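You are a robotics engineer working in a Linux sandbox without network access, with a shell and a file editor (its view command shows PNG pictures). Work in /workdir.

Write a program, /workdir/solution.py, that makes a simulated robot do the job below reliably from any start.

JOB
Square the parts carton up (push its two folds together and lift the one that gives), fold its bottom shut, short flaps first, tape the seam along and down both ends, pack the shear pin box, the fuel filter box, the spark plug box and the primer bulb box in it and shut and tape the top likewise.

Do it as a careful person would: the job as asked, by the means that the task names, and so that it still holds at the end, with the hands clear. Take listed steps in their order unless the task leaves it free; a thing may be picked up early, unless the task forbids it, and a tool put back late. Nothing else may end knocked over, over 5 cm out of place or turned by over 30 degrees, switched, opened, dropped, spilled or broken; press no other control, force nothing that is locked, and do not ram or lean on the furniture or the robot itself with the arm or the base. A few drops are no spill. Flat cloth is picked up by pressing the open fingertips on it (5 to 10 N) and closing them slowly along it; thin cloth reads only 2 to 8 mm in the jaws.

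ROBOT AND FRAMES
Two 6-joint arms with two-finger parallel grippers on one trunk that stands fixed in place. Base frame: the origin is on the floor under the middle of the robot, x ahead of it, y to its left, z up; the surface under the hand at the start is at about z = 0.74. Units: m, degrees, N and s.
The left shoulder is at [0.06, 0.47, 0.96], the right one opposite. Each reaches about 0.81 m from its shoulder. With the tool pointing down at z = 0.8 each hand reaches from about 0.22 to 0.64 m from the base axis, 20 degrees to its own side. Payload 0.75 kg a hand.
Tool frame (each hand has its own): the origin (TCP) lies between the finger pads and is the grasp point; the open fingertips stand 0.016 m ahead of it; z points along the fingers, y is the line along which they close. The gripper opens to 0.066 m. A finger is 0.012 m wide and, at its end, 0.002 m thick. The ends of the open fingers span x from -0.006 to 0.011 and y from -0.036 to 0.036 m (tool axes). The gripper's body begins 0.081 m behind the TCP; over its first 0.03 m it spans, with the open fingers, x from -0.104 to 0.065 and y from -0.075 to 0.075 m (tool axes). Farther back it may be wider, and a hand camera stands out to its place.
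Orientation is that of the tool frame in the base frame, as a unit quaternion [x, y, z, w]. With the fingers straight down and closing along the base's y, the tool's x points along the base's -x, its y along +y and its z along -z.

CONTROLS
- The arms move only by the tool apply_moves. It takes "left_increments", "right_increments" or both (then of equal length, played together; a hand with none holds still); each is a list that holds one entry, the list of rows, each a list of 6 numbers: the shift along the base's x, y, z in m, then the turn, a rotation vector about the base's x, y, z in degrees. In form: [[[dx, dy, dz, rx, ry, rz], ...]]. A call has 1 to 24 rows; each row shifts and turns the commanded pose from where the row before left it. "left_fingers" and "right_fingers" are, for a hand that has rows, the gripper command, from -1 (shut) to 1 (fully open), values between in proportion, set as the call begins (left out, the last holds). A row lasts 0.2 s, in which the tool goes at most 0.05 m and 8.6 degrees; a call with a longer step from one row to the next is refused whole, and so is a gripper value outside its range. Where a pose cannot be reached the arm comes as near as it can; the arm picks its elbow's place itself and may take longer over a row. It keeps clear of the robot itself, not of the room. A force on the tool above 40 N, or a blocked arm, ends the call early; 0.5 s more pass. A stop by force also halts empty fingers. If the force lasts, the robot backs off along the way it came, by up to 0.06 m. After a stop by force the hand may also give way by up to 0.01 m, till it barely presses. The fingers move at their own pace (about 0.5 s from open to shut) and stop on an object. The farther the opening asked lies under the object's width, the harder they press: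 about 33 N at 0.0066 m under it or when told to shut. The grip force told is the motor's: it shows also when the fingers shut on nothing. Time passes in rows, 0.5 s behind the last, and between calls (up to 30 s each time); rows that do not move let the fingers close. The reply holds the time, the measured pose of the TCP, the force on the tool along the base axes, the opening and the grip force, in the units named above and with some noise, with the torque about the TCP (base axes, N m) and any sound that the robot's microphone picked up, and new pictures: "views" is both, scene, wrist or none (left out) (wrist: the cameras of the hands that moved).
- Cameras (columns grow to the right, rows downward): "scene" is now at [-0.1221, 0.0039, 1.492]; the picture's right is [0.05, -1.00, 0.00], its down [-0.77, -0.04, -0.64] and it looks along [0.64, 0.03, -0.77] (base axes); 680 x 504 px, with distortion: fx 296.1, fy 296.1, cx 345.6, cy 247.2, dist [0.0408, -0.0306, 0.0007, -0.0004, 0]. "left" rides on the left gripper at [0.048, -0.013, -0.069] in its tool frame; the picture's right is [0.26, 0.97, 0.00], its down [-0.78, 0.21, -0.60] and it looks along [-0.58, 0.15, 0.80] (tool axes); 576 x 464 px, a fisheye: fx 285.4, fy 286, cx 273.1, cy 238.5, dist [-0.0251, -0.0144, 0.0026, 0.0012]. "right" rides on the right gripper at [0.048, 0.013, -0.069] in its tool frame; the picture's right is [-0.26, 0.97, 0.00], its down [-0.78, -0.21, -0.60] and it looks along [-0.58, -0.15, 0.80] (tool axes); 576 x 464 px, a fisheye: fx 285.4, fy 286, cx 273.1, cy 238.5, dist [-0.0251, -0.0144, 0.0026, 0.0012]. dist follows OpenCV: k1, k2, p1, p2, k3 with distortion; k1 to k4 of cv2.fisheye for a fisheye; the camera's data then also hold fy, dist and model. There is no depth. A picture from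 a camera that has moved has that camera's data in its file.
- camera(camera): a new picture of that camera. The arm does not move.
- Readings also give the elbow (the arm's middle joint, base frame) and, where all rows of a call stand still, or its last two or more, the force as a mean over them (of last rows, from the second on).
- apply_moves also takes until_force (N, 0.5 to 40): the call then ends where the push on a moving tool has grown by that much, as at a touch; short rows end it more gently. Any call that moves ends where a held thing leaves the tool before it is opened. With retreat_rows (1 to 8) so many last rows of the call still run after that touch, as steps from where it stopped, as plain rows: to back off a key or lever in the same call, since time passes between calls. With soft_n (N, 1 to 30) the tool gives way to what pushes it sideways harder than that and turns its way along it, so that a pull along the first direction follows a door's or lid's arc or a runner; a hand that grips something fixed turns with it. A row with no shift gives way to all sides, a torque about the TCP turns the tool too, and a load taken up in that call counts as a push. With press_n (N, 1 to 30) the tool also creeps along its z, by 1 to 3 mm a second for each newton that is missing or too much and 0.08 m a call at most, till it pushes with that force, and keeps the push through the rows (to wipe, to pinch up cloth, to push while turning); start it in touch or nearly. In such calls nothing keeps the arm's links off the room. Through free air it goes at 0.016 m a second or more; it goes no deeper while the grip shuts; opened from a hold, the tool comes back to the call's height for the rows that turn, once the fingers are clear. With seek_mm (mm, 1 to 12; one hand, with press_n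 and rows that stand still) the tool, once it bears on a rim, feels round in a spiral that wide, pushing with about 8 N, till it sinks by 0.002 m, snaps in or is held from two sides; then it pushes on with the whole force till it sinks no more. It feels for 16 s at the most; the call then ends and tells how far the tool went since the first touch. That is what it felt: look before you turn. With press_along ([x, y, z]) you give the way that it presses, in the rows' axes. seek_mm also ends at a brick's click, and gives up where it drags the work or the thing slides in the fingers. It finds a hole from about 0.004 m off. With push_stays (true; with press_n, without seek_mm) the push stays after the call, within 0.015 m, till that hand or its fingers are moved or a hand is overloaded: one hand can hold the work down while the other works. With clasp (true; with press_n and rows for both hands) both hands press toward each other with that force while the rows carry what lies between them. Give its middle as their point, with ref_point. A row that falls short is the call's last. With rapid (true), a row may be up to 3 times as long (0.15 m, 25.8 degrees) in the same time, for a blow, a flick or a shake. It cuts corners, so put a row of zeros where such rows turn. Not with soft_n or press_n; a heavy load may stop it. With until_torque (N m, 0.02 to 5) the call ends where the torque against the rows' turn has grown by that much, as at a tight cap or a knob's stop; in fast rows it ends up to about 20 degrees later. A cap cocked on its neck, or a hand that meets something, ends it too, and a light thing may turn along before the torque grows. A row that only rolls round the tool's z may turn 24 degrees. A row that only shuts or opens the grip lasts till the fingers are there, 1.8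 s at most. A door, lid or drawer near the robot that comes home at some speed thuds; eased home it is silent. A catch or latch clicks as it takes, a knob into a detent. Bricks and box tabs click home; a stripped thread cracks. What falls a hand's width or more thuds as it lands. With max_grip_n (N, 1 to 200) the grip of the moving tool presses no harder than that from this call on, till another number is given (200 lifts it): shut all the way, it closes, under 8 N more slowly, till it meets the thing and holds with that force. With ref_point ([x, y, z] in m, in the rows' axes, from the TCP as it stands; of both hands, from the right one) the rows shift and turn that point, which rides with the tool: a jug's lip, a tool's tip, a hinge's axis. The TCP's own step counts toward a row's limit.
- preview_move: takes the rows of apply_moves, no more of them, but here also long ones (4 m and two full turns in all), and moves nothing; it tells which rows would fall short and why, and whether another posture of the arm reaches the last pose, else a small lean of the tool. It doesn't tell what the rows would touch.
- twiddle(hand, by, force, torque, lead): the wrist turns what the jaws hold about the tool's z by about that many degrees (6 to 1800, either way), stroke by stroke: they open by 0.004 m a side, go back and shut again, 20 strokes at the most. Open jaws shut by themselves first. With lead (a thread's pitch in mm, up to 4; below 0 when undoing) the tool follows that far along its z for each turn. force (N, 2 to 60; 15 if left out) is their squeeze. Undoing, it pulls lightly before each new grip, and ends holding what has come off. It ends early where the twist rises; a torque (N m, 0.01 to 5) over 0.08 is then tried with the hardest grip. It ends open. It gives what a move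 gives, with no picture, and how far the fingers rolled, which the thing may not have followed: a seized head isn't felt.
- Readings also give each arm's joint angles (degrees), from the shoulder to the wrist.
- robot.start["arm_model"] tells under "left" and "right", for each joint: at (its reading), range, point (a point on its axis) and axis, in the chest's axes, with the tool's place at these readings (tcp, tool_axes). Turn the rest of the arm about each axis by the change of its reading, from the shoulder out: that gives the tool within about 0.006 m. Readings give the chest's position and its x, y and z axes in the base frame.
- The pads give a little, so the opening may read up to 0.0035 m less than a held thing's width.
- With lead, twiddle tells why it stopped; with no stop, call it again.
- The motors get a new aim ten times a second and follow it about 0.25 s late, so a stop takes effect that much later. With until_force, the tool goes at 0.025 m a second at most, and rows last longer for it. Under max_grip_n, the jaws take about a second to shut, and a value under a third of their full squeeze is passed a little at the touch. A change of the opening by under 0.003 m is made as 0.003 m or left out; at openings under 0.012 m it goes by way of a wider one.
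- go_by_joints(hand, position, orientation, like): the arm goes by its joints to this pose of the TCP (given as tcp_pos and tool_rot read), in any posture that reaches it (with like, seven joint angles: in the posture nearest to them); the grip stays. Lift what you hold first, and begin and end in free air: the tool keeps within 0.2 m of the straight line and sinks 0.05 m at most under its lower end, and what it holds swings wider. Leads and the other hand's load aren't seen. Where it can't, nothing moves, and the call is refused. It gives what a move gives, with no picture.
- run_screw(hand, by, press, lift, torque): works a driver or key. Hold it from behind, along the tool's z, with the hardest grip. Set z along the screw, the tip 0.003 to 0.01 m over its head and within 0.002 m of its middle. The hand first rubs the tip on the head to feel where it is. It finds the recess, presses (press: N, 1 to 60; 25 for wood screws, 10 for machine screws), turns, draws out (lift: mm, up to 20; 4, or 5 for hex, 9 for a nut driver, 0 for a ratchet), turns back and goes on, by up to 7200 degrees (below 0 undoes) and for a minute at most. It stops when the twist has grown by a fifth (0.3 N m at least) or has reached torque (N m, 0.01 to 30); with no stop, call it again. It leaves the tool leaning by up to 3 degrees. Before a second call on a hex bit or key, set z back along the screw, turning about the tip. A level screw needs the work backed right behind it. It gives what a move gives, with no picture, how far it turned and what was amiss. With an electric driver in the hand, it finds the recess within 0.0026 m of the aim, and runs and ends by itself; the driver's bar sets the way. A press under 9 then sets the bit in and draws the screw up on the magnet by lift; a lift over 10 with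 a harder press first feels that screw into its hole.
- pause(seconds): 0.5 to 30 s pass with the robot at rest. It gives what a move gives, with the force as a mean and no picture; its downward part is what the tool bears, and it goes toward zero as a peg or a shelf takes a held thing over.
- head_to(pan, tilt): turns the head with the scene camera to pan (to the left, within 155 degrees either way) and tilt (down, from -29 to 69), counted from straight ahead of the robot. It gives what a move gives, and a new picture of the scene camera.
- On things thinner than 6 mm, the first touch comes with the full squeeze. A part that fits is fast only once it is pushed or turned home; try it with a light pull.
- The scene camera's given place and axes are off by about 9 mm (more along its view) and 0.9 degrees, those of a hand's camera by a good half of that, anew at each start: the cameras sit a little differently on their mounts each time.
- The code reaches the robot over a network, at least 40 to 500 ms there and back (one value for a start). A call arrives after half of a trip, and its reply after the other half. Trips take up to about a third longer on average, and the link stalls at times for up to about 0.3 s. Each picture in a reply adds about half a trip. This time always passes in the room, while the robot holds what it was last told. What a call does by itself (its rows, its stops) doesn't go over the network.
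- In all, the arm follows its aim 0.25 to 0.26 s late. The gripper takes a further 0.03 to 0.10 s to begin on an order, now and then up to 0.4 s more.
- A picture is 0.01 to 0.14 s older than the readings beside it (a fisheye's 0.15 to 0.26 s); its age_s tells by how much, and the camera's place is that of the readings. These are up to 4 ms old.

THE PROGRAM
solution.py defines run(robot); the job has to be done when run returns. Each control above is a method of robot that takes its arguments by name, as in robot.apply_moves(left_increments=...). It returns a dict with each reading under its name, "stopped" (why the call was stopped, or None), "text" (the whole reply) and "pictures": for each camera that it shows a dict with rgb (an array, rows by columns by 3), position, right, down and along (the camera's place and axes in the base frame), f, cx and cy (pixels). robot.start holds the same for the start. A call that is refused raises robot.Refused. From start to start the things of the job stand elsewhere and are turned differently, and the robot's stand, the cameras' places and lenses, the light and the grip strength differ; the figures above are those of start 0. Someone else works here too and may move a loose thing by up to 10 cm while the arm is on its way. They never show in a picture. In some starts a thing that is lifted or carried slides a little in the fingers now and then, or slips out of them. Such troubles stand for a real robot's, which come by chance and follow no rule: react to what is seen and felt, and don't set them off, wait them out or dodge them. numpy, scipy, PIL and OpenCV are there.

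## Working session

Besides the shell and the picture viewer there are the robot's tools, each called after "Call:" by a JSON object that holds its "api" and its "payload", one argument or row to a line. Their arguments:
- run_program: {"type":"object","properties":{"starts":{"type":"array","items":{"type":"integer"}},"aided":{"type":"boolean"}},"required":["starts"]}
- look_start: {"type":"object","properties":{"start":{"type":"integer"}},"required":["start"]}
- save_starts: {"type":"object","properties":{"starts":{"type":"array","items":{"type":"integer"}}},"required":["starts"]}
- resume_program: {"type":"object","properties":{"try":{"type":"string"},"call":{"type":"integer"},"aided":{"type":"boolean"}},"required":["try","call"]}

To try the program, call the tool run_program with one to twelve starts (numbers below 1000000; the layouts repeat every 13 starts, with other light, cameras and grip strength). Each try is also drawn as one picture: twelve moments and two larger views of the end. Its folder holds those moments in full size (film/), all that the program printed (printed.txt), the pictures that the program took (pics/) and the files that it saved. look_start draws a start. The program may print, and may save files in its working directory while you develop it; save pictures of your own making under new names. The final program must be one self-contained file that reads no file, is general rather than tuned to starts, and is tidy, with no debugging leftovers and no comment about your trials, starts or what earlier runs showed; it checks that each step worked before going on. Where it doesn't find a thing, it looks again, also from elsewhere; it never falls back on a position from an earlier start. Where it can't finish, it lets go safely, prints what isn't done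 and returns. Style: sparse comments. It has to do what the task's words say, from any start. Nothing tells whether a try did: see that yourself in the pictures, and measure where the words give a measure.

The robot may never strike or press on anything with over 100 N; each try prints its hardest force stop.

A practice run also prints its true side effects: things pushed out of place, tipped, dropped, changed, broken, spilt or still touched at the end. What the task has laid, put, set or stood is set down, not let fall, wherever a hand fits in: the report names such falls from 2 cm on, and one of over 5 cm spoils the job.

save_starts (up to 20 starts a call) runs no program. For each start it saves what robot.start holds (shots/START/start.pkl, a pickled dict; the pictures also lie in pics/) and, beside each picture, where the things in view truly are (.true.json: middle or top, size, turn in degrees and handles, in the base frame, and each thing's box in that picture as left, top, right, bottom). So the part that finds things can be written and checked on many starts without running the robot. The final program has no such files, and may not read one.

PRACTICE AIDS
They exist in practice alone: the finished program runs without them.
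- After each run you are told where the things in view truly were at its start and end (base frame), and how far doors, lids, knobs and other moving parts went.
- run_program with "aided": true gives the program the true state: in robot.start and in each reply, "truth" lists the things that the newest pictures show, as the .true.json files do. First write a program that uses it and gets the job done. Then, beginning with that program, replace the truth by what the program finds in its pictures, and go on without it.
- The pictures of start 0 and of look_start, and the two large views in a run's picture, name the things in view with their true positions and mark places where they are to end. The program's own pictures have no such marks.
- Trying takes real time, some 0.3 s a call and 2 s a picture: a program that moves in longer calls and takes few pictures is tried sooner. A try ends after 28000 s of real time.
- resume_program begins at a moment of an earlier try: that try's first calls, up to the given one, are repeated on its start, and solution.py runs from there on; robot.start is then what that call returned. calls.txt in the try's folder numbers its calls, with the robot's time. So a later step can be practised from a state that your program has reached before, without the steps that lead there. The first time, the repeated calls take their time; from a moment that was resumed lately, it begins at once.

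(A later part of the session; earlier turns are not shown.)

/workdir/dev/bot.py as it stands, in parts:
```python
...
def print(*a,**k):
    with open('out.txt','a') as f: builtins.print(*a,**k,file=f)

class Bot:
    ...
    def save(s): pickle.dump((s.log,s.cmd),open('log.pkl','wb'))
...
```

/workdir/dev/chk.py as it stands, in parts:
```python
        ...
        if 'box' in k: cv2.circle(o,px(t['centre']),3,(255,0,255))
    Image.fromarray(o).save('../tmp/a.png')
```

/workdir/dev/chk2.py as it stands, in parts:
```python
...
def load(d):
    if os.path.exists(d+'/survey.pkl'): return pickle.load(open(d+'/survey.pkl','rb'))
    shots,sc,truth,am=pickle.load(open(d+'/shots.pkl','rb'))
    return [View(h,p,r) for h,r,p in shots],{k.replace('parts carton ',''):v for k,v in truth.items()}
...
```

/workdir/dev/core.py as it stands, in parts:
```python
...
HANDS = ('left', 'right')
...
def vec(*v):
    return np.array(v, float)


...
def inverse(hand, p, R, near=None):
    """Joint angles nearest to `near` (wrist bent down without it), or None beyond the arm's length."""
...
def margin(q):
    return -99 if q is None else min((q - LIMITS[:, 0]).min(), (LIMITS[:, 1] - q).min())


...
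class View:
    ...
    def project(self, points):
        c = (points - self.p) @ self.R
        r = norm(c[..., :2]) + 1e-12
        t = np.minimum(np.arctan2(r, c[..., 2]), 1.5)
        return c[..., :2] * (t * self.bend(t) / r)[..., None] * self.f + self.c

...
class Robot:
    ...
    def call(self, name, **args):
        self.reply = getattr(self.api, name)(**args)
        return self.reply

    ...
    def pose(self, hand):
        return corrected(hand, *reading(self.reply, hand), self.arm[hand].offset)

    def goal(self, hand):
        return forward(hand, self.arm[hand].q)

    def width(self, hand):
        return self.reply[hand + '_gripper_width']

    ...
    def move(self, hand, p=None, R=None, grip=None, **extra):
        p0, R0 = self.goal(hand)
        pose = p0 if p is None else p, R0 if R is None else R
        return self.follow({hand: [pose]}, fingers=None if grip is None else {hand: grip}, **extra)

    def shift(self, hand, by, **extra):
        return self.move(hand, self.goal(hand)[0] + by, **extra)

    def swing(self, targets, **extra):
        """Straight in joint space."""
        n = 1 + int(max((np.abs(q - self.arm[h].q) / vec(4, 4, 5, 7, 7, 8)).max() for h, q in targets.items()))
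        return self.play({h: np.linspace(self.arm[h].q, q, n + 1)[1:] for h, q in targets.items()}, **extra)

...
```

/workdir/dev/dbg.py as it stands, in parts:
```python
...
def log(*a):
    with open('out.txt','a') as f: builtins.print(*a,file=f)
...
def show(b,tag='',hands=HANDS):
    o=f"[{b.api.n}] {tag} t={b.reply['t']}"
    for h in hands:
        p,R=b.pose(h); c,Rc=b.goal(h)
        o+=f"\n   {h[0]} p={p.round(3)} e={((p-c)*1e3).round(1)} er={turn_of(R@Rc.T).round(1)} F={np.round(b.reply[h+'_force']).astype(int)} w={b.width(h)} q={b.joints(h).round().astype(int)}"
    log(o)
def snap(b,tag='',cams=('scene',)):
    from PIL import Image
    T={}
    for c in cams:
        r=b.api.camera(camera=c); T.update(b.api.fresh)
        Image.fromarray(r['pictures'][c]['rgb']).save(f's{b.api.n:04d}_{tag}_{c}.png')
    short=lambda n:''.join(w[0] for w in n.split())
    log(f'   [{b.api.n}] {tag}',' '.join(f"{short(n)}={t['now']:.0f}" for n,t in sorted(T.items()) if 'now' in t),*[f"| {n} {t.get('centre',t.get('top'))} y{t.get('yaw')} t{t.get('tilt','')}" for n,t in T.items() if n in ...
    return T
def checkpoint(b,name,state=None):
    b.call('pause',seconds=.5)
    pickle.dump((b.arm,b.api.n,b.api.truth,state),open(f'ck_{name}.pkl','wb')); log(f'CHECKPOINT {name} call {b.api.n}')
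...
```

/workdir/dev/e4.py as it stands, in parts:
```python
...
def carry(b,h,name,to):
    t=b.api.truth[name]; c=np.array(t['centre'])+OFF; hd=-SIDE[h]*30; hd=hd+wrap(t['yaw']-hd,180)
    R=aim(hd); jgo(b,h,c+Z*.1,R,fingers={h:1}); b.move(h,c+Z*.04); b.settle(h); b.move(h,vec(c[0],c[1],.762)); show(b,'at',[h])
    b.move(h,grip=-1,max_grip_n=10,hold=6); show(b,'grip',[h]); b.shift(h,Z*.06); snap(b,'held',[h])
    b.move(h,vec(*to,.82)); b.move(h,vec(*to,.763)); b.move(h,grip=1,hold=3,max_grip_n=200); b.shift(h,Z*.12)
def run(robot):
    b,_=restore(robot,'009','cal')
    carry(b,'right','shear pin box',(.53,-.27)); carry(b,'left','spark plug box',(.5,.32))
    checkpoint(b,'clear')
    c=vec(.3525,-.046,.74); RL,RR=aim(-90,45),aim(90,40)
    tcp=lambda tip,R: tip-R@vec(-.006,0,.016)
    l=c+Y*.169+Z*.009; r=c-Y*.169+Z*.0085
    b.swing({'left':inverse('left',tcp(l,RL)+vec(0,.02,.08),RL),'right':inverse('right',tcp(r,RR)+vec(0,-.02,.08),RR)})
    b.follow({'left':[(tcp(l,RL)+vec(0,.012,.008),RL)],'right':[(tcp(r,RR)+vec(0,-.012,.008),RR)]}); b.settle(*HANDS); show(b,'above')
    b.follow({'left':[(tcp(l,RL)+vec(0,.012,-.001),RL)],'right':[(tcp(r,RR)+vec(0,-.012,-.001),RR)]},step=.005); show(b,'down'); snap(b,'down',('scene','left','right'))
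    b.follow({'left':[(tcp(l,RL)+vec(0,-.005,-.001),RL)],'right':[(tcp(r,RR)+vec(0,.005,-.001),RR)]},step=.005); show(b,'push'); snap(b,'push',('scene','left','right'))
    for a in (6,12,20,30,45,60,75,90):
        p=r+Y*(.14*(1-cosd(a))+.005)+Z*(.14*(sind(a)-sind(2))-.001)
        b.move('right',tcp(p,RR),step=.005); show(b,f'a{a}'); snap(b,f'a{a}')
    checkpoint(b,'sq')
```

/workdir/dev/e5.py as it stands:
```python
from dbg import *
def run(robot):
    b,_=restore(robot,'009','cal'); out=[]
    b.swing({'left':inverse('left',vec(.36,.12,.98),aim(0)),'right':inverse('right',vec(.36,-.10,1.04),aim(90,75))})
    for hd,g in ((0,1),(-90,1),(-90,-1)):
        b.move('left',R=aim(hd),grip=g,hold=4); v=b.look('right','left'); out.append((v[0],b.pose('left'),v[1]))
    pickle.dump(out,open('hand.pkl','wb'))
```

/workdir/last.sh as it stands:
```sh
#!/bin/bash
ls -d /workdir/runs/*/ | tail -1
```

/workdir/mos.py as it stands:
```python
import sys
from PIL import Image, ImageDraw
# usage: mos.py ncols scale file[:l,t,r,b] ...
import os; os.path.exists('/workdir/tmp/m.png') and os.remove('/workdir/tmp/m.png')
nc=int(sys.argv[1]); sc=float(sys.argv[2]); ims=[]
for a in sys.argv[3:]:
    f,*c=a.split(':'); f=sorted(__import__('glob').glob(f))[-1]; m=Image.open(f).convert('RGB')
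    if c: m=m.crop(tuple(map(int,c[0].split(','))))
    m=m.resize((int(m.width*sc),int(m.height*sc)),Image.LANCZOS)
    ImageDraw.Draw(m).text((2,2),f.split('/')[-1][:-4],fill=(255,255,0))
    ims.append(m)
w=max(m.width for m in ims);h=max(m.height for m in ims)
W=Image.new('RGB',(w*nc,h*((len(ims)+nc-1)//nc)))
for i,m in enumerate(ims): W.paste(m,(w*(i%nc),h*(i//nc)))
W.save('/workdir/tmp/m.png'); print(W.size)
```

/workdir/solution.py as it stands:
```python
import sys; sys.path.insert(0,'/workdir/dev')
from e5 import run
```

Call:
{"api": "resume_program", "payload": {
  "try": "009_start0",
  "call": 46,
  "aided": true
}}

```text
start 0: the program ran to its end; ended at 85 s after 13 calls; force stops 0; side effects: none; picture: runs/011_start0/film.png
truly, at the start (base frame, m): shear pin box middle [0.334, -0.263, 0.752], turned -90.0 degrees; parts carton inside top [0.304, 0.028, 0.813], turned -89.0 degrees; fuel filter box middle [0.548, 0.179, 0.758], turned 134.0 degrees; spark plug box middle [0.325, 0.206, 0.753], turned 172.0 degrees; primer bulb box middle [0.612, -0.16, 0.756], turned -104.0 degrees; parts carton back wall middle [0.348, -0.111, 0.751], turned to 178.0 degrees (shut 90.0, open 0.0); parts carton back bottom flap middle [0.264, -0.112, 0.751], turned to 0.0 degrees (shut 90.0, open 0.0); parts carton back top flap middle [0.431, -0.11, 0.751], turned to 0.0 degrees (shut 90.0, open 0.0); parts carton left wall middle [0.346, 0.059, 0.748], turned to 2.0 degrees (shut 90.0, open 0.0); parts carton left bottom flap middle [0.266, 0.058, 0.748], turned to 0.0 degrees (shut 90.0, open 0.0); parts carton front bottom flap middle [0.262, 0.028, 0.742], turned to 0.0 degrees (shut 90.0, open 0.0); parts carton front top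 flap middle [0.43, 0.03, 0.742], turned to 0.0 degrees (shut 90.0, open 0.0); parts carton left top flap middle [0.426, 0.06, 0.748], turned to 0.0 degrees (shut 90.0, open 0.0); red tape gun middle [0.445, -0.406, 0.769], turned 10.0 degrees
truly, at the end (base frame, m): parts carton middle [0.346, 0.029, 0.742], turned -89.0 degrees; shear pin box middle [0.334, -0.263, 0.752], turned -90.0 degrees; parts carton inside top [0.304, 0.028, 0.813], turned -89.0 degrees; fuel filter box middle [0.548, 0.179, 0.758], turned 134.0 degrees; spark plug box middle [0.325, 0.206, 0.753], turned 172.0 degrees; primer bulb box middle [0.612, -0.16, 0.756], turned -104.0 degrees; parts carton left wall middle [0.346, 0.059, 0.748], turned to 2.0 degrees (shut 90.0, open 0.0); parts carton left top flap middle [0.426, 0.06, 0.748], turned to 0.0 degrees (shut 90.0, open 0.0); parts carton left bottom flap middle [0.266, 0.058, 0.748], turned to 0.0 degrees (shut 90.0, open 0.0); parts carton front top flap middle [0.43, 0.03, 0.742], turned to 0.0 degrees (shut 90.0, open 0.0); parts carton front bottom flap middle [0.262, 0.028, 0.742], turned to 0.0 degrees (shut 90.0, open 0.0); parts carton back wall middle [0.348, -0.111, 0.751], turned to 178.0 degrees (shut 90.0, open 0.0); parts carton back top flap middle [0.431, -0.11, 0.751], turned to 0.0 degrees (shut 90.0, open 0.0); parts carton back bottom flap middle [0.264, -0.112, 0.751], turned to 0.0 degrees (shut 90.0, open 0.0); red tape gun middle [0.445, -0.406, 0.769], turned 10.0 degrees
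truly, parts that move: parts carton back wall turns from 90 (shut) to 0 (open) degrees: 178 at the start, 178 to 178 on the way, 178 at the end; parts carton back bottom flap turns from 90 (shut) to 0 (open) degrees: 0 at the start, 0 to 0 on the way, 0 at the end; parts carton back top flap turns from 90 (shut) to 0 (open) degrees: 0 at the start, 0 to 0 on the way, 0 at the end; parts carton left wall turns from 90 (shut) to 0 (open) degrees: 2 at the start, 2 to 2 on the way, 2 at the end; parts carton left bottom flap turns from 90 (shut) to 0 (open) degrees: 0 at the start, 0 to 0 on the way, 0 at the end; parts carton front bottom flap turns from 90 (shut) to 0 (open) degrees: 0 at the start, 0 to 0 on the way, 0 at the end; parts carton front top flap turns from 90 (shut) to 0 (open) degrees: 0 at the start, 0 to 0 on the way, 0 at the end; parts carton left top flap turns from 90 (shut) to 0 (open) degrees: 0 at the start, 0 to 0 on the way, 0 at the end
```

```bash
cd /workdir/dev; python3 - <<'EOF'
from dbg import *
from PIL import Image
import glob
D=pickle.load(open(sorted(glob.glob('../runs/*/hand.pkl'))[-1],'rb')); ims=[]
res=.0005; a=np.arange(-.12,.12,res); z=np.arange(-.26,.04,res)
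for (v,(p,R),_),ax in zip(D,(0,1,1)):
    P=p+a[None,:,None]*R[:,ax]+z[:,None,None]*R[:,2]
    o=cv2.remap(v.rgb,v.project(P).astype(np.float32),None,cv2.INTER_CUBIC); o=(255*(o/255)**.55).astype(np.uint8).copy()
    for k in range(-12,12,2):
        x=int((k*.01+.12)/res); o[::6,x]=(0,255,255); cv2.putText(o,str(k),(x-6,10),0,.35,(255,0,0))
    for k in range(-24,4,2):
        y=int((k*.01+.26)/res); o[y,::6]=(0,255,255); cv2.putText(o,str(k),(0,y+4),0,.35,(255,0,0))
    ims.append(o); print(R.T@(v.p-p))
Image.fromarray(np.hstack(ims)).save('../tmp/a.png')
EOF
```

```text
[ 0.0193 -0.2976 -0.0417]
[-0.2978 -0.0166 -0.0438]
[-0.2975 -0.0176 -0.0423]
```

View /workdir/tmp/a.png

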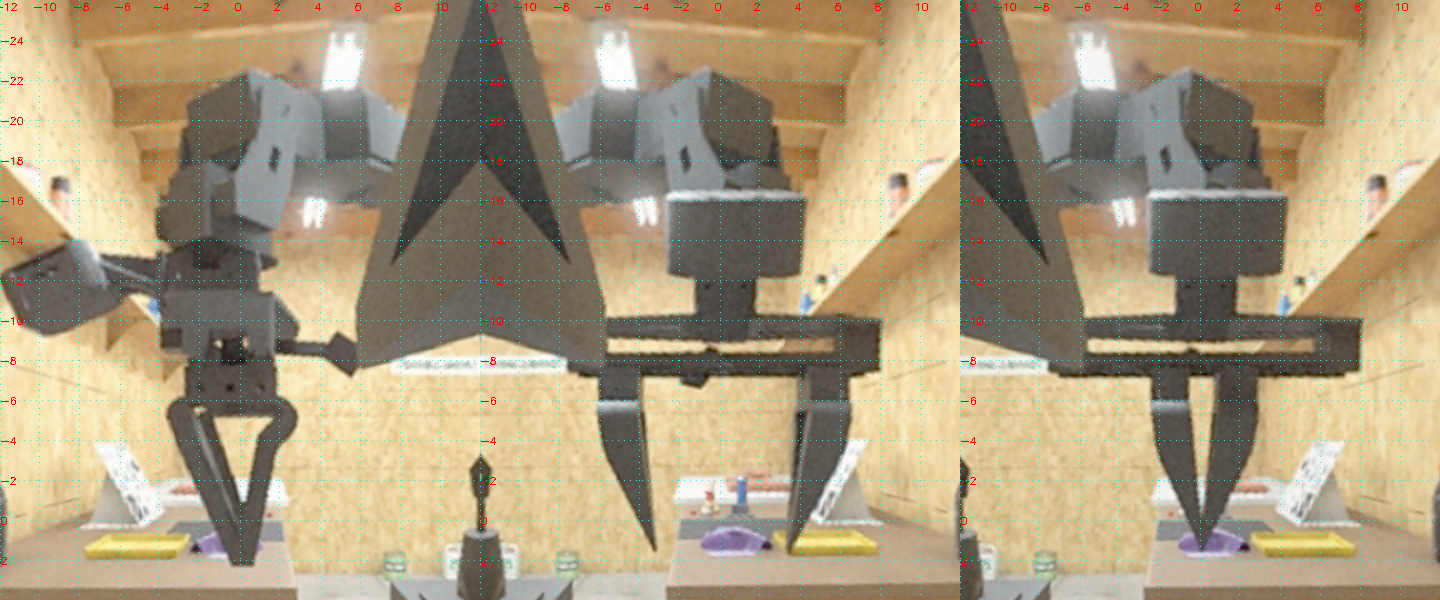

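```bash
cd /workdir/dev
cat >> dbg.py <<'EOF'
def jgo(b,h,p,R,**k):
    q=inverse(h,p,R); assert margin(q)>0,(h,p,q); b.swing({h:q},**k)
def brief(b,tag,hands=HANDS):
    log(f"[{b.api.n}] {tag} "+' | '.join(f"{h[0]} {(b.pose(h)[0]*1e3).round().astype(int)} e{((b.pose(h)[0]-b.goal(h)[0])*1e3).round().astype(int)} F{np.round(b.reply[h+'_force']).astype(int)} w{b.width(h)*1e3:.0f}" for h in hands))
EOF
python3 - <<'EOF'
s=open('dbg.py').read()
a=s.index("    log(f'   [{b.api.n}] {tag}'"); e=s.index("    return T")
s=s[:a]+"""    log(f'   [{b.api.n}] {tag}',' '.join(f"{short(n)}={t['now']:.0f}" for n,t in sorted(T.items()) if 'now' in t and round(t['now'])!=0),*[f"| {n} {t.get('centre',t.get('top'))} y{t.get('yaw')} t{t.get('tilt','')}" for n,t in T.items() if n in SHOWN])\n"""+s[e:]+"SHOWN=['inside']\n"
open('dbg.py','w').write(s)
s=open('e4.py').read()
s=s.replace("b.move(h,grip=-1,max_grip_n=10,hold=6); show(b,'grip',[h]); b.shift(h,Z*.06); snap(b,'held',[h])","b.move(h,grip=-1,max_grip_n=12,hold=14); brief(b,'grip',[h]); b.shift(h,Z*.06)").replace("show(b,","brief(b,")
s=s.replace("    checkpoint(b,'sq')","""    checkpoint(b,'sq')
    b.shift('right',vec(0,-.03,0),step=.005); snap(b,'rel1'); b.shift('right',vec(0,-.06,0),step=.005); snap(b,'rel2'); b.call('pause',seconds=10); snap(b,'rel3')""")
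s=s.replace("vec(0,.012,-.001)","vec(0,.012,.001)").replace("vec(0,-.012,-.001)","vec(0,-.012,.001)").replace("vec(0,-.005,-.001)","vec(0,-.005,.001)").replace("vec(0,.005,-.001)","vec(0,.005,.001)")
open('e4.py','w').write(s)
EOF
sed -i 's/e5/e4/' ../solution.py
```

```text
(no output)
```

Call:
{"api": "resume_program", "payload": {
  "try": "009_start0",
  "call": 46,
  "aided": true
}}

```text
start 0: the program ran to its end; ended at 173 s after 61 calls; force stops 1, the hardest at 46 N; side effects: none; picture: runs/012_start0/film.png
truly, at the start (base frame, m): shear pin box middle [0.334, -0.263, 0.752], turned -90.0 degrees; parts carton inside top [0.304, 0.028, 0.813], turned -89.0 degrees; fuel filter box middle [0.548, 0.179, 0.758], turned 134.0 degrees; spark plug box middle [0.325, 0.206, 0.753], turned 172.0 degrees; primer bulb box middle [0.612, -0.16, 0.756], turned -104.0 degrees; parts carton back wall middle [0.348, -0.111, 0.751], turned to 178.0 degrees (shut 90.0, open 0.0); parts carton back bottom flap middle [0.264, -0.112, 0.751], turned to 0.0 degrees (shut 90.0, open 0.0); parts carton back top flap middle [0.431, -0.11, 0.751], turned to 0.0 degrees (shut 90.0, open 0.0); parts carton left wall middle [0.346, 0.059, 0.748], turned to 2.0 degrees (shut 90.0, open 0.0); parts carton left bottom flap middle [0.266, 0.058, 0.748], turned to 0.0 degrees (shut 90.0, open 0.0); parts carton front bottom flap middle [0.262, 0.028, 0.742], turned to 0.0 degrees (shut 90.0, open 0.0); parts carton front top flap middle [0.43, 0.03, 0.742], turned to 0.0 degrees (shut 90.0, open 0.0); parts carton left top flap middle [0.426, 0.06, 0.748], turned to 0.0 degrees (shut 90.0, open 0.0); red tape gun middle [0.445, -0.406, 0.769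], turned 10.0 degrees
truly, at the end (base frame, m): parts carton middle [0.346, 0.029, 0.742], turned -90.0 degrees; shear pin box middle [0.353, -0.316, 0.752], turned -93.0 degrees; parts carton inside top [0.304, 0.029, 0.813], turned -90.0 degrees; fuel filter box middle [0.548, 0.179, 0.758], turned 134.0 degrees; spark plug box middle [0.496, 0.326, 0.753], turned 172.0 degrees; primer bulb box middle [0.612, -0.16, 0.756], turned -104.0 degrees; parts carton left wall middle [0.346, 0.059, 0.748], turned to 2.0 degrees (shut 90.0, open 0.0); parts carton left top flap middle [0.426, 0.06, 0.748], turned to 0.0 degrees (shut 90.0, open 0.0); parts carton left bottom flap middle [0.266, 0.058, 0.748], turned to 0.0 degrees (shut 90.0, open 0.0); parts carton front top flap middle [0.43, 0.03, 0.742], turned to 0.0 degrees (shut 90.0, open 0.0); parts carton right wall middle [0.348, -0.141, 0.744], turned to 2.0 degrees (shut 90.0, open 0.0); parts carton back wall middle [0.347, -0.111, 0.751], turned to 178.0 degrees (shut 90.0, open 0.0); parts carton front bottom flap middle [0.262, 0.028, 0.742], turned to 0.0 degrees (shut 90.0, open 0.0); parts carton right top flap middle [0.428, -0.14, 0.744], turned to -0.0 degrees (shut 90.0, open 0.0); parts carton right bottom flap middle [0.268, -0.142, 0.744], turned to -0.0 degrees (shut 90.0, open 0.0); parts carton back top flap middle [0.431, -0.11, 0.751], turned to 0.0 degrees (shut 90.0, open 0.0)
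truly, parts that move: parts carton back wall turns from 90 (shut) to 0 (open) degrees: 178 at the start, 178 to 178 on the way, 178 at the end; parts carton back bottom flap turns from 90 (shut) to 0 (open) degrees: 0 at the start, 0 to 0 on the way, 0 at the end; parts carton back top flap turns from 90 (shut) to 0 (open) degrees: 0 at the start, 0 to 0 on the way, 0 at the end; parts carton left wall turns from 90 (shut) to 0 (open) degrees: 2 at the start, 2 to 2 on the way, 2 at the end; parts carton left bottom flap turns from 90 (shut) to 0 (open) degrees: 0 at the start, 0 to 0 on the way, 0 at the end; parts carton front bottom flap turns from 90 (shut) to 0 (open) degrees: 0 at the start, 0 to 0 on the way, 0 at the end; parts carton front top flap turns from 90 (shut) to 0 (open) degrees: 0 at the start, 0 to 0 on the way, 0 at the end; parts carton left top flap turns from 90 (shut) to 0 (open) degrees: 0 at the start, 0 to 0 on the way, 0 at the end
```

```bash
cd $(/workdir/last.sh); cat out.txt | cut -c1-200; C=220,130,500,350; python3 /workdir/mos.py 4 1.3 "s*_push_scene.png:$C" "s*_a20_scene.png:$C" "s*_a90_scene.png:$C" "s*_rel3_scene.png:$C"
```

```text
[52] at r [ 340 -269  764] e[ 0 -1  2] F[ 1 -1  0] w66
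[53] grip r [ 339 -269  761] e[ 0 -1 -1] F[-1  0 -2] w12
[64] at l [330 201 763] e[-1  0  1] F[-2  2  0] w66
[65] grip l [330 202 761] e[-1  1 -1] F[-2  0 -2] w25
CHECKPOINT clear call 71
[76] above l [353 151 764] e[0 0 0] F[ 2  0 -2] w66 | r [ 352 -242  765] e[0 0 0] F[ 0  0 -2] w66
[77] down l [353 151 762] e[1 1 5] F[-4  5  7] w66 | r [ 353 -241  760] e[1 0 2] F[-5 -5  6] w66
   [80] down bw=178 lw=2 rw=2 | inside [0.304, 0.028, 0.813] y-89.0 t
  !! call 81 stopped in row 5 (right hand): the force on the tool passed its limit at 46 N (the readings are from after the stop); the commanded pose is now the measured one stopped in row 5 (right ha
[81] push l [360 146 762] e[0 0 1] F[ 4 -2  0] w66 | r [ 356 -239  760] e[-1  0  0] F[0 2 0] w66
   [84] push bw=178 lw=2 rw=2 | inside [0.304, 0.028, 0.813] y-89.0 t
[85] a6 l [360 146 762] e[0 0 1] F[ 2 -1  0] w66 | r [ 351 -225  764] e[-2 -1 -2] F[ 2  1 -2] w66
   [86] a6 bw=178 lw=2 rw=2 | inside [0.304, 0.029, 0.813] y-90.0 t
[87] a12 l [359 146 762] e[-1  0  1] F[ 2 -3  0] w66 | r [ 350 -223  778] e[-2 -1 -2] F[ 1  2 -1] w66
   [88] a12 bw=178 lw=2 rw=2 | inside [0.304, 0.029, 0.813] y-90.0 t
[89] a20 l [359 146 762] e[-1  0  1] F[ 2 -2  0] w66 | r [ 349 -217  796] e[-4 -1 -3] F[ 3  1 -2] w66
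   [90] a20 bw=178 lw=2 rw=2 | inside [0.304, 0.029, 0.813] y-90.0 t
[91] a30 l [359 146 762] e[-1  0  1] F[ 2 -2  1] w66 | r [ 350 -208  817] e[-2 -2 -4] F[ 1 -1 -2] w66
   [92] a30 bw=178 lw=2 rw=2 | inside [0.304, 0.029, 0.813] y-90.0 t
[93] a45 l [359 146 762] e[-1  1  1] F[ 1 -1 -1] w66 | r [ 349 -187  847] e[-3 -3 -3] F[-2 -1 -2] w66
   [94] a45 bw=178 lw=2 rw=2 | inside [0.304, 0.029, 0.813] y-90.0 t
[95] a60 l [359 146 762] e[-1  1  1] F[ 0 -1  1] w66 | r [ 350 -157  870] e[-3 -2 -3] F[ 2  1 -1] w66
   [96] a60 bw=178 lw=2 rw=2 | inside [0.304, 0.029, 0.813] y-90.0 t
[97] a75 l [359 146 762] e[-1  1  1] F[1 0 0] w66 | r [ 350 -123  883] e[-3 -2 -3] F[ 2  0 -1] w66
   [98] a75 bw=178 lw=2 rw=2 | inside [0.304, 0.029, 0.813] y-90.0 t
[99] a90 l [359 146 762] e[-1  1  1] F[ 1 -1  0] w66 | r [350 -86 887] e[-2 -1 -4] F[-2  1 -1] w66
   [100] a90 bw=178 lw=2 rw=2 | inside [0.304, 0.029, 0.813] y-90.0 t
CHECKPOINT sq call 101
   [103] rel1 bw=178 lw=2 rw=2 | inside [0.304, 0.029, 0.813] y-90.0 t
   [105] rel2 bw=178 lw=2 rw=2 | inside [0.304, 0.029, 0.813] y-90.0 t
   [107] rel3 bw=178 lw=2 rw=2 | inside [0.304, 0.029, 0.813] y-90.0 t
(1456, 286)
```

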